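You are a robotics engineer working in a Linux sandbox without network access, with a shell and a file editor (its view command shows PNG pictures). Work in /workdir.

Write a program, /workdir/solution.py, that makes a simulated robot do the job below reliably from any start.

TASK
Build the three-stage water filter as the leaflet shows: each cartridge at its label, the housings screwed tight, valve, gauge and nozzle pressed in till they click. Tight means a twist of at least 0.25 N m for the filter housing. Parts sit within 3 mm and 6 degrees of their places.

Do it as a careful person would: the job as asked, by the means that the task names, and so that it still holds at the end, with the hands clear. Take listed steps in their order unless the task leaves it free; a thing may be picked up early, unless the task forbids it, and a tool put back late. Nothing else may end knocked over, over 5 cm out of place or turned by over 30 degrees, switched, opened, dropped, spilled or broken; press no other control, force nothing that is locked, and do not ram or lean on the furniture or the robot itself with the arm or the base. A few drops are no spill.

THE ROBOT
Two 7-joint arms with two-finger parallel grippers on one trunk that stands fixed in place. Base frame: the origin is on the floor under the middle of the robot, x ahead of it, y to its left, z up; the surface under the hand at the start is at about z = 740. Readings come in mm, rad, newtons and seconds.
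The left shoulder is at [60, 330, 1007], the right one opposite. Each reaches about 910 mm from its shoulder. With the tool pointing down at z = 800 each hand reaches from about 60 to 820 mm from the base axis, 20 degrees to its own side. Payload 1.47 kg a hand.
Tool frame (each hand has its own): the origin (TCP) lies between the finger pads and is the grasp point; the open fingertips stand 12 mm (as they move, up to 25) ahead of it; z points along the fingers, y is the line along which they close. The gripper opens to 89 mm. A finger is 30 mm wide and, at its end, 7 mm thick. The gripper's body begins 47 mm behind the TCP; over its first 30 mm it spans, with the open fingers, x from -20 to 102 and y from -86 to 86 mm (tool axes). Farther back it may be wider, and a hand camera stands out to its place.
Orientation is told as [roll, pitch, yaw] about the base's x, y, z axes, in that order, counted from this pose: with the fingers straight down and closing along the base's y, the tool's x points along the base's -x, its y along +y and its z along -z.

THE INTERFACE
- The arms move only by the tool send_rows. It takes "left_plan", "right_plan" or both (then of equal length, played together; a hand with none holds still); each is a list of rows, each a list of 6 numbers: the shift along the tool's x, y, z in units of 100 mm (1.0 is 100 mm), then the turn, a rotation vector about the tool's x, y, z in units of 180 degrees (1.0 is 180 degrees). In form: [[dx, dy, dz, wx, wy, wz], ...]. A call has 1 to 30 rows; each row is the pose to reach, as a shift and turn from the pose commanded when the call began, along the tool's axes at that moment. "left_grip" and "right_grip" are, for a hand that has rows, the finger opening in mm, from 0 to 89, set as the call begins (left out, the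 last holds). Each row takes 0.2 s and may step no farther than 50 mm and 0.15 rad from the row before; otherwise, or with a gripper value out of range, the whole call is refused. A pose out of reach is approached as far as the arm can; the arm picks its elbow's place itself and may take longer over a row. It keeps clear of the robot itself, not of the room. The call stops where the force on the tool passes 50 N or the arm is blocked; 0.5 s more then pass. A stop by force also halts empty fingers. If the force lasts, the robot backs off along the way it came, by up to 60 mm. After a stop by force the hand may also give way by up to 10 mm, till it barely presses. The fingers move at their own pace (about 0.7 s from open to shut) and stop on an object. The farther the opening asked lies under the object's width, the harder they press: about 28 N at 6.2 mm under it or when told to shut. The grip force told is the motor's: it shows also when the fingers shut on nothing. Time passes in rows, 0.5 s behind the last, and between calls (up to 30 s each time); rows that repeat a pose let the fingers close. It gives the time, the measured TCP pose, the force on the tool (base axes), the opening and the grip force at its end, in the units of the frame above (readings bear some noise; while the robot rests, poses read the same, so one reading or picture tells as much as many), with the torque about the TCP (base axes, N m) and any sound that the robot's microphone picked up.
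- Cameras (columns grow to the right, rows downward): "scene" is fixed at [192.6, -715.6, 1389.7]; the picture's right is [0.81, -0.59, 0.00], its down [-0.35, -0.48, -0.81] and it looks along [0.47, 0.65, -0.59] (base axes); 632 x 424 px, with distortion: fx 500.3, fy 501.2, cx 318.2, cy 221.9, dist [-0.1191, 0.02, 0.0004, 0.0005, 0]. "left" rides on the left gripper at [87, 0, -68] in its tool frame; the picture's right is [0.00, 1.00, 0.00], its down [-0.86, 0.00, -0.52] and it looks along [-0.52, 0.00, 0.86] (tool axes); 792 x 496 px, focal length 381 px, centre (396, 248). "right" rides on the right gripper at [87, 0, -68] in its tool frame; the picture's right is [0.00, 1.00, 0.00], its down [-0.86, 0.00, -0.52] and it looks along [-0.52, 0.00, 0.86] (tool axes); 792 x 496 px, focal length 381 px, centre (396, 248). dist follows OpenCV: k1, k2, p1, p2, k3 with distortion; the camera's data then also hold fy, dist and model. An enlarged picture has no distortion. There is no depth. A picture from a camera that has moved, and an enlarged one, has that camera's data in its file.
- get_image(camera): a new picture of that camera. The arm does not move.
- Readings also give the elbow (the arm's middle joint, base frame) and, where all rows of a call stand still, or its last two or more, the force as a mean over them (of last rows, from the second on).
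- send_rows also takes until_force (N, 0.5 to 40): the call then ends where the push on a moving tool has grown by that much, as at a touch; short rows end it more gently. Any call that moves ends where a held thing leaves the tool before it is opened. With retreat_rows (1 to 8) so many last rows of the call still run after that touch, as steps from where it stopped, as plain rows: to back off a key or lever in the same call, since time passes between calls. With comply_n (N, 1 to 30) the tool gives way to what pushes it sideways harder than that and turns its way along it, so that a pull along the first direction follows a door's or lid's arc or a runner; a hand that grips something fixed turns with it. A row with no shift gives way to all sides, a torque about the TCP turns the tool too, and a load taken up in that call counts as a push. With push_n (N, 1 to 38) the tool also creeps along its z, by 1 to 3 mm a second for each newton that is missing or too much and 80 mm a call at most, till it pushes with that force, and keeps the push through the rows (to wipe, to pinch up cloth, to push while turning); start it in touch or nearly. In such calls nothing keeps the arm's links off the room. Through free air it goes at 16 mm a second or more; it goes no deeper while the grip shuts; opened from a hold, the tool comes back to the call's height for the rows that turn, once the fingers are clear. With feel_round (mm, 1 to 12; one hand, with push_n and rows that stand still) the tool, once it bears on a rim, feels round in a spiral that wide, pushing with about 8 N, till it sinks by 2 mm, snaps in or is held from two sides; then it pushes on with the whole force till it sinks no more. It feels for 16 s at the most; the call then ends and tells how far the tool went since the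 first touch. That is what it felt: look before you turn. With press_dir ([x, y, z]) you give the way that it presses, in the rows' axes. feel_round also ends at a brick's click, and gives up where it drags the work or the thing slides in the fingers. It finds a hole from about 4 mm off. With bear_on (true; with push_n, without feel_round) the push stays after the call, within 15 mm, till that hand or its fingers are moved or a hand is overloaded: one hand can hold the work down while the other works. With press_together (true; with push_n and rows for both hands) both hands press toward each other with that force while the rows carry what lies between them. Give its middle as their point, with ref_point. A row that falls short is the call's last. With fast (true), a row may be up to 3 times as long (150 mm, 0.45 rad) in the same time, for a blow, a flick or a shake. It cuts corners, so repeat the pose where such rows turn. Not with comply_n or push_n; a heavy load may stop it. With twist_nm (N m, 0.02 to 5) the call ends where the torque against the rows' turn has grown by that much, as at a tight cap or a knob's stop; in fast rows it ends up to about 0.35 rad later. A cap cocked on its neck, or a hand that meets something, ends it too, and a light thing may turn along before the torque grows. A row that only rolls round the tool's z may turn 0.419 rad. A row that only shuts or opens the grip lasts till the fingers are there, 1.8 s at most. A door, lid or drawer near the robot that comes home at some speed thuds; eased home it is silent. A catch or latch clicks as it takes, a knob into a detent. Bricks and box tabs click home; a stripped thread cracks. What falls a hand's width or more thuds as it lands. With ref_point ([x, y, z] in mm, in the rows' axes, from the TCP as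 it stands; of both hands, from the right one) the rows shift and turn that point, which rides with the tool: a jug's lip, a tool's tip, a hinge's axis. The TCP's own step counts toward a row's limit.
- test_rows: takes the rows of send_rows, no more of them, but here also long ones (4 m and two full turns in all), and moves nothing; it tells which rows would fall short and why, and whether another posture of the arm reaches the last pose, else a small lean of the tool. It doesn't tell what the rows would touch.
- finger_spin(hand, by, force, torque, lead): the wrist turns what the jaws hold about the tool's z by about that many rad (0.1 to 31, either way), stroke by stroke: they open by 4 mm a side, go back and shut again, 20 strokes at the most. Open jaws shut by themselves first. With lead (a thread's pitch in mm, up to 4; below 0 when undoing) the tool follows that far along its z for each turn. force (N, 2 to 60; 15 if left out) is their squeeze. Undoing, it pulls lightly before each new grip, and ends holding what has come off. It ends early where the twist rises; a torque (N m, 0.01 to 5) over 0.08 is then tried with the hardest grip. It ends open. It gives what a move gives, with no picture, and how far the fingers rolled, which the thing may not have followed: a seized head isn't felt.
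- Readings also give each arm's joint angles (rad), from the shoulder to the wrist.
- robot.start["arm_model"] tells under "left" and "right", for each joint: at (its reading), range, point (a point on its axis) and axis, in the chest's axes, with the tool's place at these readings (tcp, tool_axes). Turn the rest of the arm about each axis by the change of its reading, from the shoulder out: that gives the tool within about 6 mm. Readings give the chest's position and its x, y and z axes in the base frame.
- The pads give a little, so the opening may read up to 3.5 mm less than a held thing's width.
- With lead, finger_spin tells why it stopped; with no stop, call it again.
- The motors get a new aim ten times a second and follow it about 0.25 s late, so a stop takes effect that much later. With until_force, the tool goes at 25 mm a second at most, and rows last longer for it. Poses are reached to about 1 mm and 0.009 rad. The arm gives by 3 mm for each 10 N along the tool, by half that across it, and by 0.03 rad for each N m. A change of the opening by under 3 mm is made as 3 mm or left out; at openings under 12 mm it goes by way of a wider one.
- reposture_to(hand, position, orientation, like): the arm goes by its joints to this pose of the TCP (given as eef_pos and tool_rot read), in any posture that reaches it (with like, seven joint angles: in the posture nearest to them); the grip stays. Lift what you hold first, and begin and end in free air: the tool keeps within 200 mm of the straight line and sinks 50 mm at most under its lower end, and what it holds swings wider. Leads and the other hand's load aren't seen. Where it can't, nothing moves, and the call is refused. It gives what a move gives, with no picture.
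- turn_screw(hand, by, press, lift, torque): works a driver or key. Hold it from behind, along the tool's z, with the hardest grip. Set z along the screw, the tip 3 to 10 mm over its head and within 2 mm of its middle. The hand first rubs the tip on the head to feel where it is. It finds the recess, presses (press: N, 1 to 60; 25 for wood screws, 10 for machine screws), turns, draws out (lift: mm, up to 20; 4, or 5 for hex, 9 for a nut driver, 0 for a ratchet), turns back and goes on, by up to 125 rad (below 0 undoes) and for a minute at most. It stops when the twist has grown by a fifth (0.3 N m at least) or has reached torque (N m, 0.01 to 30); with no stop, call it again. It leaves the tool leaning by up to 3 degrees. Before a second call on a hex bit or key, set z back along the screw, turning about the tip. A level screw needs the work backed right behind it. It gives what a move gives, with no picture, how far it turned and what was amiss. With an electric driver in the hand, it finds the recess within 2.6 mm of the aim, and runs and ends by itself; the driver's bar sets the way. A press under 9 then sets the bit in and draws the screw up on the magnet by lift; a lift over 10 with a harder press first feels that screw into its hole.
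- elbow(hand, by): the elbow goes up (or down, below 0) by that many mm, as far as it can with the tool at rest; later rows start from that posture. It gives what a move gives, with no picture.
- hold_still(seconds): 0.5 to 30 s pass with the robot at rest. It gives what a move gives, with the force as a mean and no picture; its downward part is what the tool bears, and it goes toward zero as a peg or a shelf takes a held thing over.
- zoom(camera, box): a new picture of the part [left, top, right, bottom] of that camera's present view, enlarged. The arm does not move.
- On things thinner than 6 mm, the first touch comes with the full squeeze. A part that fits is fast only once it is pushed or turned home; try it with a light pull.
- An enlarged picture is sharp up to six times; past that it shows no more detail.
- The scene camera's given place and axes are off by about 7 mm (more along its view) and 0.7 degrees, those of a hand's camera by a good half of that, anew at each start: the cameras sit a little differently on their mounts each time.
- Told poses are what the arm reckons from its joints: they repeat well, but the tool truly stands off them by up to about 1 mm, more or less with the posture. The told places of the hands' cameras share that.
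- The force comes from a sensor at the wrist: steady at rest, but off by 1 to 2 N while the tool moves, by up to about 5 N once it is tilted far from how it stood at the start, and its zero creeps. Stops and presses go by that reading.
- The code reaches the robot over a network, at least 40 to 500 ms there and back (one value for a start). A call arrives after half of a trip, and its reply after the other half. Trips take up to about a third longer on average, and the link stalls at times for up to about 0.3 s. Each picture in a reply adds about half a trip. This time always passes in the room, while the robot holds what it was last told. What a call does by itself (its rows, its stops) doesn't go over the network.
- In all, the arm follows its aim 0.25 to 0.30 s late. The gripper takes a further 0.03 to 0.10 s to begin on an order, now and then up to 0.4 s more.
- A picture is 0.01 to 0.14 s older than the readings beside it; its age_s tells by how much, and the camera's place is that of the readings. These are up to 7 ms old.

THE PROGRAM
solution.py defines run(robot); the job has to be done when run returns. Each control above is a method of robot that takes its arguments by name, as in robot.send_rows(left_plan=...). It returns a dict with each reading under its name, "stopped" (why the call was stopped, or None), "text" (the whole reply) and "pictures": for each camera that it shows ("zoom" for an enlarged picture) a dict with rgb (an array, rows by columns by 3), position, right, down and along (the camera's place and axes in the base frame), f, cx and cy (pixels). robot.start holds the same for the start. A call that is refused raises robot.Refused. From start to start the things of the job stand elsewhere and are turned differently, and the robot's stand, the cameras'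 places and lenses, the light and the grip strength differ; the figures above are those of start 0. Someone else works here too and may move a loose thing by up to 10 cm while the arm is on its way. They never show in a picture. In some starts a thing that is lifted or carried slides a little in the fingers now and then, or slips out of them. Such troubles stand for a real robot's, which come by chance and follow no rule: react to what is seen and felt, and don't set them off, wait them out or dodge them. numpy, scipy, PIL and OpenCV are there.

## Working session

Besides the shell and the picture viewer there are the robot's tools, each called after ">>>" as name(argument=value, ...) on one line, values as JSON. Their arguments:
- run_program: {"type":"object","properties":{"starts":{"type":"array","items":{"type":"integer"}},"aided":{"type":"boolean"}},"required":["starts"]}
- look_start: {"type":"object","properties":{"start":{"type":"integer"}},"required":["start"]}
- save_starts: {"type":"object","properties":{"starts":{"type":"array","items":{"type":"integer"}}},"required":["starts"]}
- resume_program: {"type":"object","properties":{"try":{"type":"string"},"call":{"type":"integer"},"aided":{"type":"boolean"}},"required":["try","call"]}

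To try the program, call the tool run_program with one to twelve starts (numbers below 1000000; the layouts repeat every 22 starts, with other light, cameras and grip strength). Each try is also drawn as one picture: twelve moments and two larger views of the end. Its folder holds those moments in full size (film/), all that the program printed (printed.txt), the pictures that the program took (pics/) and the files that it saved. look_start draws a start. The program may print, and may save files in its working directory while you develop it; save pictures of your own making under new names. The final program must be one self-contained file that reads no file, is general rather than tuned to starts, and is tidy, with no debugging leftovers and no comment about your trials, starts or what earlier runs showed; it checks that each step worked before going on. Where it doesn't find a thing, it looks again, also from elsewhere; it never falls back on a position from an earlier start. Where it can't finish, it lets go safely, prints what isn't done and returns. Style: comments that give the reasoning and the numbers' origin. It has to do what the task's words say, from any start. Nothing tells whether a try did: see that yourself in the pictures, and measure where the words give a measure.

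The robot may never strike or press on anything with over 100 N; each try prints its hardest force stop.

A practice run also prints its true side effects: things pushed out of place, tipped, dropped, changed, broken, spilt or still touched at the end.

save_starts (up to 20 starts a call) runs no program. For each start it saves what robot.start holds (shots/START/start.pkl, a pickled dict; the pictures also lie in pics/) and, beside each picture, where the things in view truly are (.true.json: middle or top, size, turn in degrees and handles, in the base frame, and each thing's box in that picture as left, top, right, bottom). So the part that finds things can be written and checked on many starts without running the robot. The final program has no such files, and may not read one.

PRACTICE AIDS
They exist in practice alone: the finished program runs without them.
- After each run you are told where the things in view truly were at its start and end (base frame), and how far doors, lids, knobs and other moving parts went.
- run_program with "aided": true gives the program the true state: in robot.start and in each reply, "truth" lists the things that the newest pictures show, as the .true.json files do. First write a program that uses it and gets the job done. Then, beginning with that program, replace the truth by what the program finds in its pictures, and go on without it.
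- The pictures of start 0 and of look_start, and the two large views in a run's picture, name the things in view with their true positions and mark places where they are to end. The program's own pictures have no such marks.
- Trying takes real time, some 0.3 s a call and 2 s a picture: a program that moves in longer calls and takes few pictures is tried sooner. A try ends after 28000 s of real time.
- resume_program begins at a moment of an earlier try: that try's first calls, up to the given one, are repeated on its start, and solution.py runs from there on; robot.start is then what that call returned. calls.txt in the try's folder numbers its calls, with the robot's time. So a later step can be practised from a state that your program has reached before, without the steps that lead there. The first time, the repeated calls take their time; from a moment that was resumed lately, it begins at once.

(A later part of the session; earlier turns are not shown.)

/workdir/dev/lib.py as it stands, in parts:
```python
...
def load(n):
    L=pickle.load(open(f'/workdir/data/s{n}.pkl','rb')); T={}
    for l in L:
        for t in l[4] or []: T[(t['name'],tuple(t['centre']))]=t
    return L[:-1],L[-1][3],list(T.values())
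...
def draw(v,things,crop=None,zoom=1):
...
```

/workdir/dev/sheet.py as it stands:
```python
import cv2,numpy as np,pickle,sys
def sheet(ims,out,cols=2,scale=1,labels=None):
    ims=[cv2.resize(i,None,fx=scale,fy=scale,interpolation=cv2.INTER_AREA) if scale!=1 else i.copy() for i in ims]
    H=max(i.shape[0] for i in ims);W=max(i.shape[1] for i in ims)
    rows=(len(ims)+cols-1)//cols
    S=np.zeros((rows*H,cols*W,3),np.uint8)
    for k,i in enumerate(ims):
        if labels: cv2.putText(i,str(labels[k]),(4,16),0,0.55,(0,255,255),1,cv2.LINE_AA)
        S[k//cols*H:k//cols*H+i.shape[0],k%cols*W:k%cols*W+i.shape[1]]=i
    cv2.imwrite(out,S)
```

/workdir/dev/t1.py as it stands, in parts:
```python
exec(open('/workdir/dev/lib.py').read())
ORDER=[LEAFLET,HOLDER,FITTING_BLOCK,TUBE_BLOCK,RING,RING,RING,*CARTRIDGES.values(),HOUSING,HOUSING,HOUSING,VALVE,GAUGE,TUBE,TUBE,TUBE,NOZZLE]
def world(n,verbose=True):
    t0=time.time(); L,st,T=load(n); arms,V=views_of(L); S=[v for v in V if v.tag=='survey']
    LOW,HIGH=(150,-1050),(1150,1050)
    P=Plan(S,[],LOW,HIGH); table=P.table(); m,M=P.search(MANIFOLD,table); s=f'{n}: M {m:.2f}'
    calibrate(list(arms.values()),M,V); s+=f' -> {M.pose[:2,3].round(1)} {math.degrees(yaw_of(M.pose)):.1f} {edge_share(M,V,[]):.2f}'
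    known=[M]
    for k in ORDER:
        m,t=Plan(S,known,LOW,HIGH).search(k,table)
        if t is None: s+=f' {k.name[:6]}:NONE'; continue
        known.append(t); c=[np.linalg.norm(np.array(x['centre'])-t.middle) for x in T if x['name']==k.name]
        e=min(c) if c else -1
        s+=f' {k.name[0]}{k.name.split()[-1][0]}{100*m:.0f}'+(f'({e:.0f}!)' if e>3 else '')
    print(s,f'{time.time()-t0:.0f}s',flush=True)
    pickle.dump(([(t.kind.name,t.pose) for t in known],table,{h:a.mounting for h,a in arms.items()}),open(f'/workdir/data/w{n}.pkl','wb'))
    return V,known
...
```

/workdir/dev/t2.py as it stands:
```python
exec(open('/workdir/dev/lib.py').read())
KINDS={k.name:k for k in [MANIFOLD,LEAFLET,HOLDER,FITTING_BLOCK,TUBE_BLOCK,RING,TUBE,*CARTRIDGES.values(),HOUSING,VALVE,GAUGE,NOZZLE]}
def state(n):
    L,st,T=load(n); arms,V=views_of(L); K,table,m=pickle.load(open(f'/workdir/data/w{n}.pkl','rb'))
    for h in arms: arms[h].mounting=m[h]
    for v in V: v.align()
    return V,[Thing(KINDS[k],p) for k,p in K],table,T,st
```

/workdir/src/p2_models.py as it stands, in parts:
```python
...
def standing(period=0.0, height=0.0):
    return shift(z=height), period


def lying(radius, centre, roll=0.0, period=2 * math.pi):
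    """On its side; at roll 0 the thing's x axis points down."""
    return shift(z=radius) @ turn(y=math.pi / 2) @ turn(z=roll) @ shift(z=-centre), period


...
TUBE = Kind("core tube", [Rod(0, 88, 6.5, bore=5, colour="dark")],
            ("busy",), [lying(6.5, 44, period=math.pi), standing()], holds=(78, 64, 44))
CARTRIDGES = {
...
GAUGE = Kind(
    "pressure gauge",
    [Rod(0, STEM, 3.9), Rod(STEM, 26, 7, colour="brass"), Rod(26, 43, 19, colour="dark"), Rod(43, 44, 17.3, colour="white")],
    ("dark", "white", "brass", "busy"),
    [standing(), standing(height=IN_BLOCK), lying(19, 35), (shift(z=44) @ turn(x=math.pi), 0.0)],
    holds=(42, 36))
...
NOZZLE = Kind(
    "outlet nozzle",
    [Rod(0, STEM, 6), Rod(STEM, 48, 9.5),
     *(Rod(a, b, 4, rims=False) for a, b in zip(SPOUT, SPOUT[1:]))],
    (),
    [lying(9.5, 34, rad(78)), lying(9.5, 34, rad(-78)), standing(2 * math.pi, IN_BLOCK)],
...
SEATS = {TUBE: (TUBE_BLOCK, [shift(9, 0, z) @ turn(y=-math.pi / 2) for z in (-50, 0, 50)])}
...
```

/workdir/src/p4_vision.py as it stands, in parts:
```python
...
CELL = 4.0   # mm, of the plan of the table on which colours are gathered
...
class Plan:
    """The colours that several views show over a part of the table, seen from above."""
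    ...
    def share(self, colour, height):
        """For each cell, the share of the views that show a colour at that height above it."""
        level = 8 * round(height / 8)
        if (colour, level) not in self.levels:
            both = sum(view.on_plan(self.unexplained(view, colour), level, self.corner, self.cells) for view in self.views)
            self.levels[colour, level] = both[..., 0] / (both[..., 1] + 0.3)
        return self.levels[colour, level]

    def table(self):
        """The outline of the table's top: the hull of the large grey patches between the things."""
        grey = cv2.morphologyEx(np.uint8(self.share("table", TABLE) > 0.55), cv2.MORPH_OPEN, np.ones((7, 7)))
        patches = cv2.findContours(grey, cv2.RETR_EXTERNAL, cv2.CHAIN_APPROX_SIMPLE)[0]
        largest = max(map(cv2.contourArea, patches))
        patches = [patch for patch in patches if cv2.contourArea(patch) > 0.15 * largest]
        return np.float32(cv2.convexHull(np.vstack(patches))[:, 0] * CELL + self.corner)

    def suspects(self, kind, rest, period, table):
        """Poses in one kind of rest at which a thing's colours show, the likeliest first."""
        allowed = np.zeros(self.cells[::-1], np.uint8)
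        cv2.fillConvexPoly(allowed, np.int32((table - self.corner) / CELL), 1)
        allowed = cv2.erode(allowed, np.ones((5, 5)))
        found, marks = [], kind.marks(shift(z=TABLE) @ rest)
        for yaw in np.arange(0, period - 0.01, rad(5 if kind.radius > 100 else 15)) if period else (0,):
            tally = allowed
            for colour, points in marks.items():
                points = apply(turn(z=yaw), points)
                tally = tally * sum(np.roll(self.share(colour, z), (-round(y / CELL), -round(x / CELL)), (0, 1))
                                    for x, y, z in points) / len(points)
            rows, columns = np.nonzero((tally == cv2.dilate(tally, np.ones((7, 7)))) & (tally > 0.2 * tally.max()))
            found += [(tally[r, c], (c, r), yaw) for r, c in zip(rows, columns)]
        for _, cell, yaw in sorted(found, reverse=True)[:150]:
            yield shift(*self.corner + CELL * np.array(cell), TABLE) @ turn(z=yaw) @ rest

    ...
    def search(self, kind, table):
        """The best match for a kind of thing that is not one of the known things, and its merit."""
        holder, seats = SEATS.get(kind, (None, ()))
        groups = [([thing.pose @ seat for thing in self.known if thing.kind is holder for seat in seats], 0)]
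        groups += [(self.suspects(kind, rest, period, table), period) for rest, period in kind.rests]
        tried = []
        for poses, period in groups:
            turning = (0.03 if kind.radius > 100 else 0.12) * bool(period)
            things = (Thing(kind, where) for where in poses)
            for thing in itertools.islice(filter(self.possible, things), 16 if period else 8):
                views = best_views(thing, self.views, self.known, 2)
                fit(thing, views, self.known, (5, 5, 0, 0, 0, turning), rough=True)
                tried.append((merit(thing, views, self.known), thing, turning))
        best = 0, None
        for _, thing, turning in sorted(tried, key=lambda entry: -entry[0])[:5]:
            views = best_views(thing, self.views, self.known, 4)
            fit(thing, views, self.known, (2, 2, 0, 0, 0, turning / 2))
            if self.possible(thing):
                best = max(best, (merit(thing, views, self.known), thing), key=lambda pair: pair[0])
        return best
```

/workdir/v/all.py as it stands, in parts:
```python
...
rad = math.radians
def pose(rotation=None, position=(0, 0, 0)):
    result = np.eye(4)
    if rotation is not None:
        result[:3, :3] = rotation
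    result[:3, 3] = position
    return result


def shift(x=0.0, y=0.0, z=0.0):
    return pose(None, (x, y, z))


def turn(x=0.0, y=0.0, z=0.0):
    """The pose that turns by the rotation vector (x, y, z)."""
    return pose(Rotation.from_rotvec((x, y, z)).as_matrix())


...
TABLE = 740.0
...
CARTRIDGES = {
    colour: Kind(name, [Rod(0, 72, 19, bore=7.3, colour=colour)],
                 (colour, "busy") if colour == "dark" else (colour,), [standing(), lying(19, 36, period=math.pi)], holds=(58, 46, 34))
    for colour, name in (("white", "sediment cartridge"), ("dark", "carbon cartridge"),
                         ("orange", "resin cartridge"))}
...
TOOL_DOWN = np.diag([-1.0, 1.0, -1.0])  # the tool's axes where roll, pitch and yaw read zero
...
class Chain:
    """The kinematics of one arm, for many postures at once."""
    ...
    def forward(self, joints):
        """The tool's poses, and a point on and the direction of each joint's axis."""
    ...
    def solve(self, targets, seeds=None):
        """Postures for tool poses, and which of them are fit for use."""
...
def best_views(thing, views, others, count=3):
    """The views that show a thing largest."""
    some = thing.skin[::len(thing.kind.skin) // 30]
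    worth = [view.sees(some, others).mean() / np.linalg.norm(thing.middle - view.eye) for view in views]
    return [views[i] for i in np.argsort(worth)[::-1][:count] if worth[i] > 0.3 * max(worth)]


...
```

View /workdir/v/a.png

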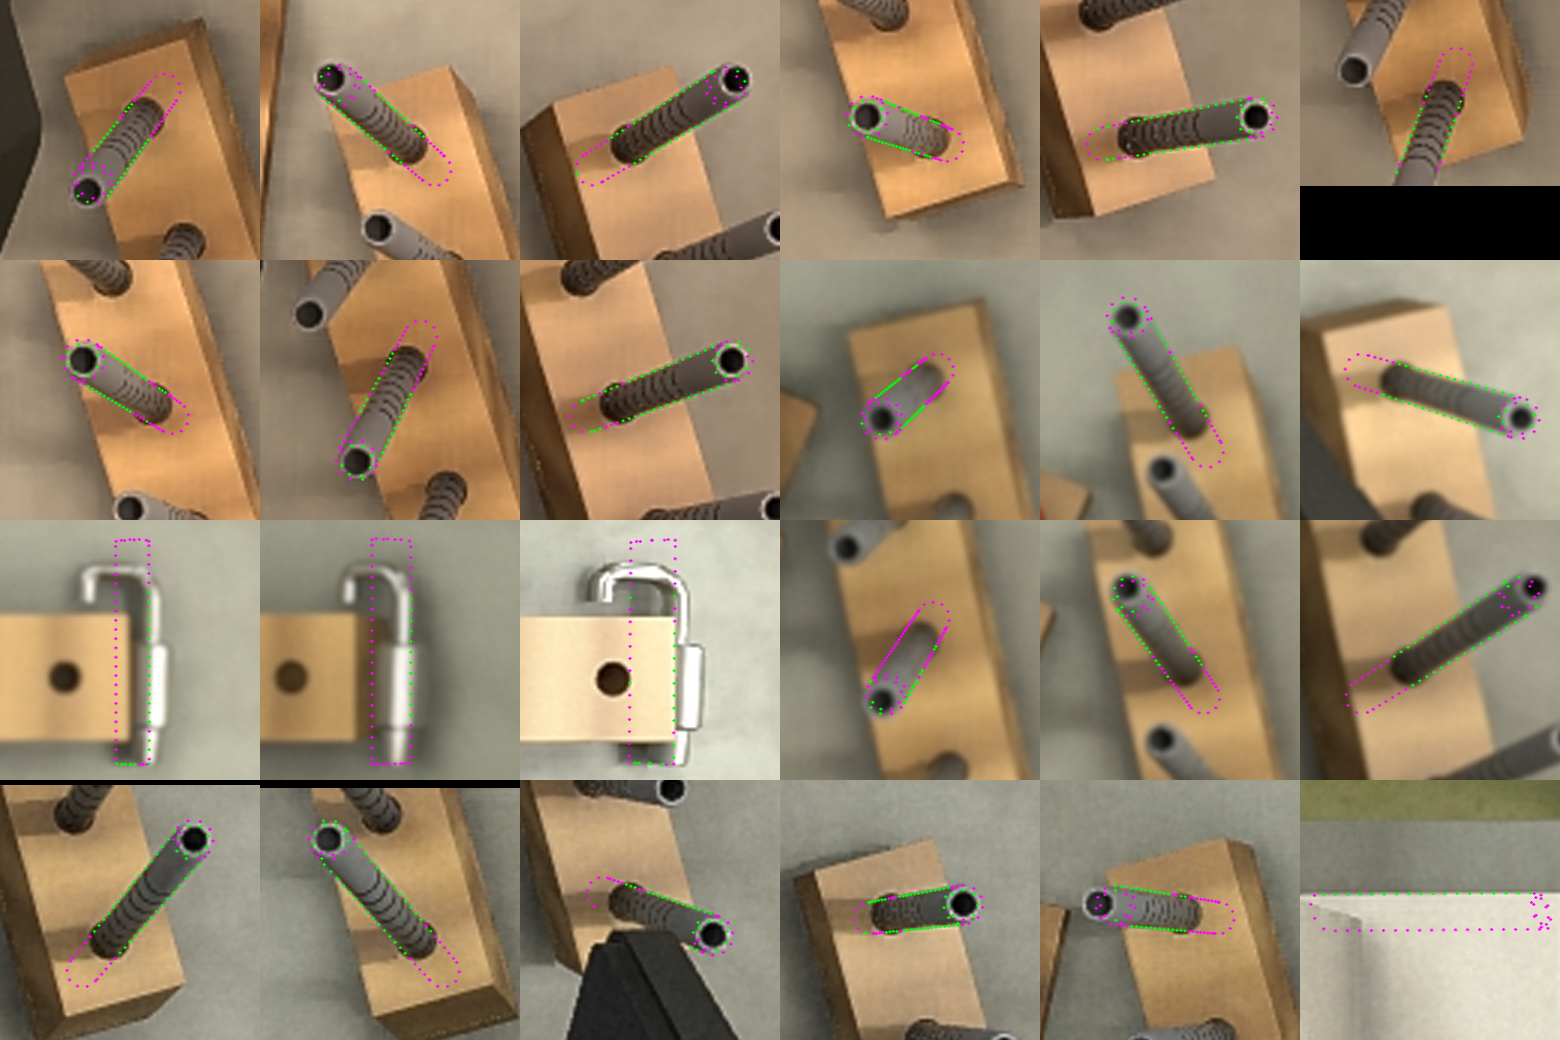

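```bash
cd /workdir && python - <<'E'
p='src/p2_models.py'; s=open(p).read()
s=s.replace('''("busy",), [lying(6.5, 44, period=math.pi), standing()], holds''','''("busy", "dark"), [lying(6.5, 44, period=math.pi)], holds''')
open(p,'w').write(s)
p='src/p4_vision.py'; s=open(p).read()
s=s.replace('''        holder, seats = SEATS.get(kind, (None, ()))
        groups = [([thing.pose @ seat for thing in self.known if thing.kind is holder for seat in seats], 0)]
        groups += [(self.suspects(kind, rest, period, table), period) for rest, period in kind.rests]
        tried = []
''','''        holder, seats = SEATS.get(kind, (None, ()))
        seated = self.best(kind, [([thing.pose @ seat for thing in self.known if thing.kind is holder for seat in seats], 0)])
        if seated[0] > 0.2:
            return seated
        return self.best(kind, [(self.suspects(kind, rest, period, table), period) for rest, period in kind.rests])

    def best(self, kind, groups):
        tried = []
''')
open(p,'w').write(s)
p='dev/t1.py'; s=open(p).read()
s=s.replace("VALVE,GAUGE,TUBE,TUBE,TUBE,NOZZLE]","VALVE,GAUGE,NOZZLE,TUBE,TUBE,TUBE]")
s=s.replace("    print(s,","    if os.environ.get('FALSE'): s+='\\n     false:'+''.join(f' {k.name[0]}{k.name.split()[-1][0]}{100*Plan(S,known,LOW,HIGH).search(k,table)[0]:.0f}' for k in dict.fromkeys(ORDER))\n    print(s,")
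open(p,'w').write(s)
E
export OMP_NUM_THREADS=1 FALSE=1; (python dev/t1.py 0 2 3 4 7 8 10 > v/o1.txt 2>&1 &) ; python dev/t1.py 12 15 16 17 18 20 21 > v/o2.txt 2>&1; sleep 8; cat v/o1.txt v/o2.txt
```

```text
0: M 0.36 -> [640.3 -29.9] -90.0 0.74 ll56 sh48 fb77 tb49 sr71 sr67 sr66 sc75 cc51 rc87 fh49 fh47 fh42 iv43 pg54 on52 ct32 ct27 ct27
     false: ll5 sh1 fb12 tb11 sr2 sc5 cc41 rc6 fh8 iv11 pg8 on11 ct40 59s
2: M 0.58 -> [ 640.6 -130.5] -90.0 0.75 ll56 sh55 fb82 tb58 sr75 sr74 sr72 sc72 cc46 rc83 fh54 fh48 fh40 iv48 pg34 on61 ct33 ct30 ct29
     false: ll14 sh2 fb2 tb7 sr3 sc4 cc30 rc7 fh14 iv14 pg11 on29 ct33 62s
3: M 0.58 -> [638.3 -30.4] -90.1 0.74 ll56(3!) sh67 fb77 tb56 sr79 sr79 sr77 sc75 cc51 rc74 fh55 fh53 fh52 iv46 pg62 on25 ct41 ct39 ct39
     false: ll5 sh1 fb1 tb4 sr2 sc4 cc10 rc8 fh18 iv14 pg12 on7 ct26 63s
4: M 0.44 -> [640.6 -29.8] -90.0 0.78 ll60 sh63 fb76 tb55 sr85 sr82 sr81 sc71 cc51 rc72 fh56 fh54 fh54 iv52 pg52 on51 ct32 ct30 ct29
     false: ll5 sh1 fb2 tb3 sr1 sc7 cc9 rc5 fh21 iv13 pg8 on12 ct30 64s
7: M 0.30 -> [ 641.  -130.6] -90.1 0.76 ll57 sh66 fb81 tb65 sr86 sr86 sr85 sc62 cc56 rc83 fh52 fh52 fh49 iv50 pg28 on56 ct38 ct36 ct35
     false: ll19 sh1 fb2 tb1 sr1 sc7 cc10 rc9 fh23 iv21 pg9 on13 ct26 60s
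8: M 0.63 -> [ 609.5 -320.2] 90.0 0.78 ll58 sh62 fb78 tb60 sr87 sr82 sr79 sc66 cc59 rc86 fh62 fh58 fh53 iv46 pg57 on50 ct38 ct33 ct31
     false: ll6 sh8 fb1 tb2 sr1 sc15 cc9 rc6 fh9 iv13 pg17 on17 ct12 55s
10: M 0.50 -> [641.5 -31.6] -90.1 0.73 ll59 sh59 fb81 tb50 sr80 sr80 sr80 sc74 cc42 rc77 fh51 fh48 fh42 iv33(4!) pg55 on45 ct36 ct26 ct23
     false: ll5 sh1 fb1 tb4 sr2 sc11 cc10 rc8 fh10 iv13 pg14 on14 ct24 64s
12: M 0.40 -> [639.2  69.1] -90.1 0.77 ll60 sh63 fb70 tb61 sr84 sr82 sr82 sc72 cc47 rc83 fh48 fh47 fh46 iv48 pg59 on34 ct49 ct47 ct42
     false: ll7 sh0 fb0 tb3 sr2 sc5 cc20 rc6 fh22 iv2 pg7 on4 ct32 60s
15: M 0.39 -> [640.1 -30.8] -90.1 0.76 ll60 sh62 fb78 tb53 sr80 sr80 sr79 sc72 cc44 rc74 fh50 fh48 fh47 iv43 pg33 on52 ct36 ct33 ct31
     false: ll13 sh1 fb12 tb8 sr2 sc9 cc19 rc7 fh13 iv13 pg12 on12 ct16 71s
16: M 0.26 -> [640.8 -30. ] -90.0 0.76 ll60 sh61 fb75 tb54 sr81 sr81 sr80 sc75 cc55 rc84 fh59 fh56 fh48 iv53 pg56 on57 ct34 ct32 ct32
     false: ll4 sh1 fb6 tb3 sr2 sc21 cc20 rc7 fh10 iv13 pg13 on14 ct29 68s
17: M 0.48 -> [639.9 -29.9] -90.0 0.72 ll53 sh48 fb74 tb42 sr70 sr70 sr70 sc70 cc44 rc86 fh48 fh47 fh45 iv43 pg55 on51 ct32 ct28 ct25
     false: ll9 sh1 fb1 tb3 sr2 sc5 cc38 rc6 fh19 iv12 pg7 on12 ct40 65s
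18: M 0.40 -> [640.4  68.6] -90.0 0.78 ll64 sh63 fb76 tb55 sr83 sr82 sr81 sc68 cc50 rc78 fh57 fh51 fh51 iv51 pg61 on49 ct38 ct36 ct33
     false: ll3 sh0 fb0 tb4 sr2 sc11 cc9 rc7 fh19 iv0 pg11 on4 ct13 64s
20: M 0.39 -> [639.6  69.8] -90.0 0.78 ll57 sh66 fb75 tb57 sr86 sr84 sr79 sc73 cc49 rc84 fh57 fh51 fh47 iv51 pg58 on60 ct42 ct40 ct38
     false: ll9 sh0 fb1 tb2 sr1 sc4 cc35 rc7 fh23 iv10 pg10 on15 ct25 64s
21: M 0.56 -> [638.8 -29.9] -90.0 0.69 ll57(4!) sh51 fb76 tb46 sr68 sr66 sr65 sc63 cc42 rc63 fh53 fh43 fh40 iv42 pg50 on42(3!) ct31 ct27 ct22
     false: ll1 sh1 fb3 tb3 sr2 sc9 cc9 rc6 fh11 iv12 pg13 on13 ct15 64s
```

```bash
cd /workdir && python - <<'E'
exec(open('/workdir/dev/t2.py').read())
ims=[]
for n in (0,2,17,20,12,4):
    V,K,table,T,st=state(n)
    for k in (CARTRIDGES['dark'],TUBE):
        m,t=Plan(V[:8],K,(150,-1050),(1150,1050)).search(k,table); vs=best_views(t,V[:8],K,4); print(n,k.name,round(m,2),t.middle,len(vs),table.min(0),table.max(0))
        for v in (vs*2)[:2]: ims.append(draw(v,[t],(t.middle,130),2))
sheet(ims,'v/a.png',cols=6)
E
```

```text
0 carbon cartridge 0.41 [201.03  60.73 759.  ] 1 [ 178. -870.] [1078.  598.]
0 core tube 0.4 [ 196.63 -429.73  746.5 ] 1 [ 178. -870.] [1078.  598.]
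2 carbon cartridge 0.3 [201.12 156.18 759.  ] 2 [ 202. -826.] [1078.  486.]
2 core tube 0.33 [208.1  -77.93 746.5 ] 1 [ 202. -826.] [1078.  486.]
17 carbon cartridge 0.38 [ 200.65 -144.84  759.  ] 2 [ 178. -886.] [1078.  586.]
17 core tube 0.4 [ 196.25 -429.68  746.5 ] 1 [ 178. -886.] [1078.  586.]
20 carbon cartridge 0.35 [200.57 136.29 759.  ] 2 [ 206. -566.] [1078.  694.]
20 core tube 0.25 [207.34  77.97 746.5 ] 2 [ 206. -566.] [1078.  694.]
12 carbon cartridge 0.2 [200.33 120.22 759.  ] 1 [ 202. -554.] [1078.  686.]
12 core tube 0.32 [206.56  77.56 746.5 ] 1 [ 202. -554.] [1078.  686.]
4 carbon cartridge 0.09 [234.07 405.56 759.  ] 1 [ 210. -646.] [1078.  590.]
4 core tube 0.3 [207.72  66.25 746.5 ] 1 [ 210. -646.] [1078.  590.]
```

View /workdir/v/a.png

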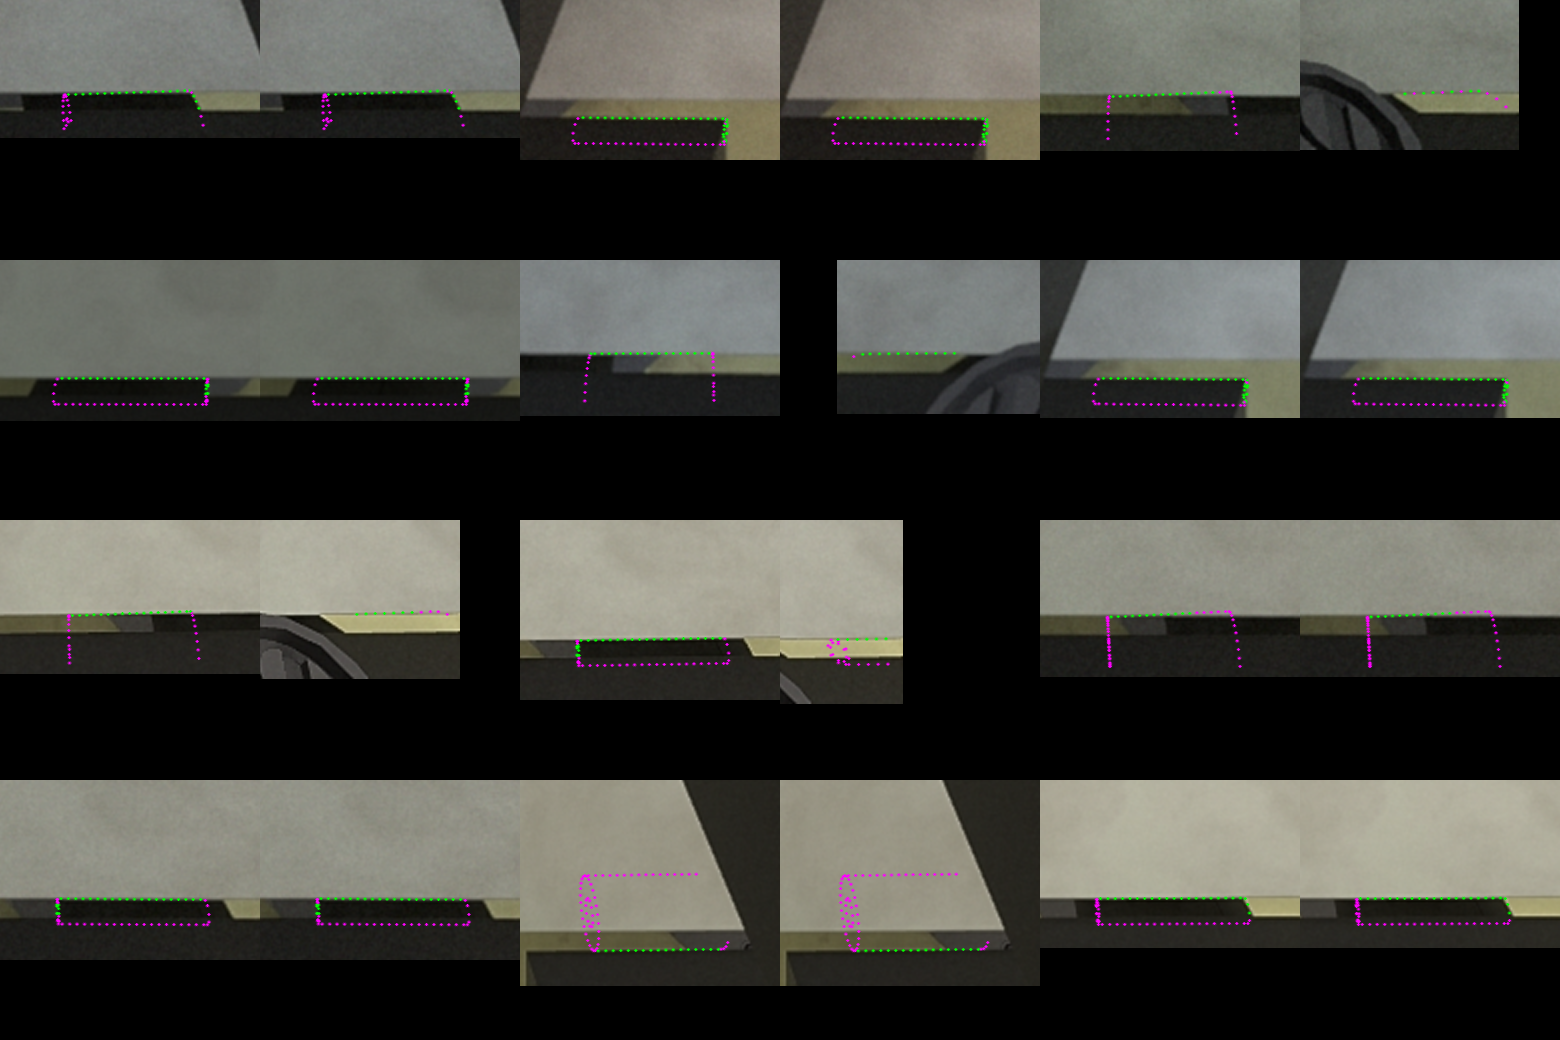

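```bash
cd /workdir && python - <<'E'
p='src/p4_vision.py'; s=open(p).read()
s=s.replace('''        """The outline of the table's top: the hull of the large grey patches between the things."""
        grey = cv2.morphologyEx(np.uint8(self.share("table", TABLE) > 0.55), cv2.MORPH_OPEN, np.ones((7, 7)))
        patches = cv2.findContours(grey, cv2.RETR_EXTERNAL, cv2.CHAIN_APPROX_SIMPLE)[0]
        largest = max(map(cv2.contourArea, patches))
        patches = [patch for patch in patches if cv2.contourArea(patch) > 0.15 * largest]
        return np.float32(cv2.convexHull(np.vstack(patches))[:, 0] * CELL + self.corner)''','''        """The outline of the table's top, the largest grey patch, less a rim of 40 mm."""
        grey = cv2.morphologyEx(np.uint8(self.share("table", TABLE) > 0.55), cv2.MORPH_OPEN, np.ones((7, 7)))
        patch = max(cv2.findContours(grey, cv2.RETR_EXTERNAL, cv2.CHAIN_APPROX_SIMPLE)[0], key=cv2.contourArea)
        top = cv2.erode(cv2.fillConvexPoly(0 * grey, cv2.convexHull(patch), 1), np.ones((21, 21)), borderValue=0)
        return np.float32(cv2.convexHull(cv2.findNonZero(top))[:, 0] * CELL + self.corner)''')
s=s.replace('''        allowed = cv2.erode(allowed, np.ones((5, 5)))
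''','')
open(p,'w').write(s)
E
export OMP_NUM_THREADS=1; (python dev/t1.py 0 1 2 3 4 5 6 7 8 9 10 > v/o1.txt 2>&1 &) ; (python dev/t1.py 11 12 13 14 15 16 17 18 19 20 21 > v/o2.txt 2>&1 &) ; python - <<'E'
exec(open('/workdir/dev/lib.py').read())
st=pickle.load(open('shots/0/start.pkl','rb')); print(st.keys())
c=Chain(st['arm_model']['left'],pose(None,st['chest position']))
T,P,A=c.forward(np.array(st['left_joint angles'])); print(T[0],P[0],A[0],st['left_elbow'],c.limits)
t0=time.time(); tools=[shift(600,100,780)@turn(z=rad(y))@pose(TOOL_DOWN)@turn(y=rad(l)) for y in range(0,360,15) for l in range(-90,91,10)]
q,ok=c.solve(tools); print(len(tools),ok.sum(),time.time()-t0)
t0=time.time(); c.solve(tools[:24]); print(time.time()-t0)
E
grep -n "heard\|snap" -r runs/028_start44/printed.txt runs/027_start44/printed.txt | head -5; cat runs/030_start0/printed.txt | head; ls runs/030_start0/pics | wc -l
```

```text
dict_keys(['stopped', 'text', 'time', 'left_eef_pos', 'left_tool_rot', 'left_wrist_force', 'left_ft_torque', 'left_grip_width', 'left_grip_force', 'left_joint angles', 'left_elbow', 'right_eef_pos', 'right_tool_rot', 'right_wrist_force', 'right_ft_torque', 'right_grip_width', 'right_grip_force', 'right_joint angles', 'right_elbow', 'chest position', 'chest axes', 'pictures', 'arm_model'])
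[[  -1.     -0.     -0.    511.72]
 [  -0.      1.     -0.     98.75]
 [   0.     -0.     -1.   1029.55]
 [   0.      0.      0.      1.  ]] [[  60.1   330.   1007.  ]
 [  60.1   330.   1007.  ]
 [  90.63  327.16 1298.36]
 [ 136.62  302.25 1293.31]
 [ 445.29  135.6  1276.33]
 [ 445.29  135.6  1276.33]
 [ 511.76   98.8  1179.35]] [[ 0.    0.   -1.  ]
 [ 0.09  1.    0.  ]
 [-0.1   0.01 -0.99]
 [ 0.47  0.88 -0.04]
 [-0.84  0.47  0.27]
 [ 0.48  0.88 -0.  ]
 [ 0.    0.    1.  ]] [136.1, 301.9, 1293.0] [[-3.05  3.05]
 [-2.02  2.06]
 [-3.05  3.05]
 [-0.05  3.16]
 [-3.05  3.05]
 [-1.66  3.11]
 [-3.05  3.05]]
456 326 0.05914640426635742
0.01644301414489746
runs/028_start44/printed.txt:13:push t 447.8 [640.7, -197.2, 822.5] F [-9.4, -2.9, 21.4] T [-0.01, 0.31, 0.0] w 18.7 28.6 |  ['heard: snap']
runs/027_start44/printed.txt:3:down t 446.0 [646.9, -221.2, 812.4] F [-6.5, -1.6, 13.6] T [0.21, 0.16, 0.13] w 18.7 27.8 |  ['heard: snap']
manifold [651. -30.]
skip left calib [[ 0.45  1.13 -0.    0.4   0.    1.59  0.45]]
skip left calib [[ 0.54  1.06 -0.    0.52 -0.    1.56 -0.85]]
34
```

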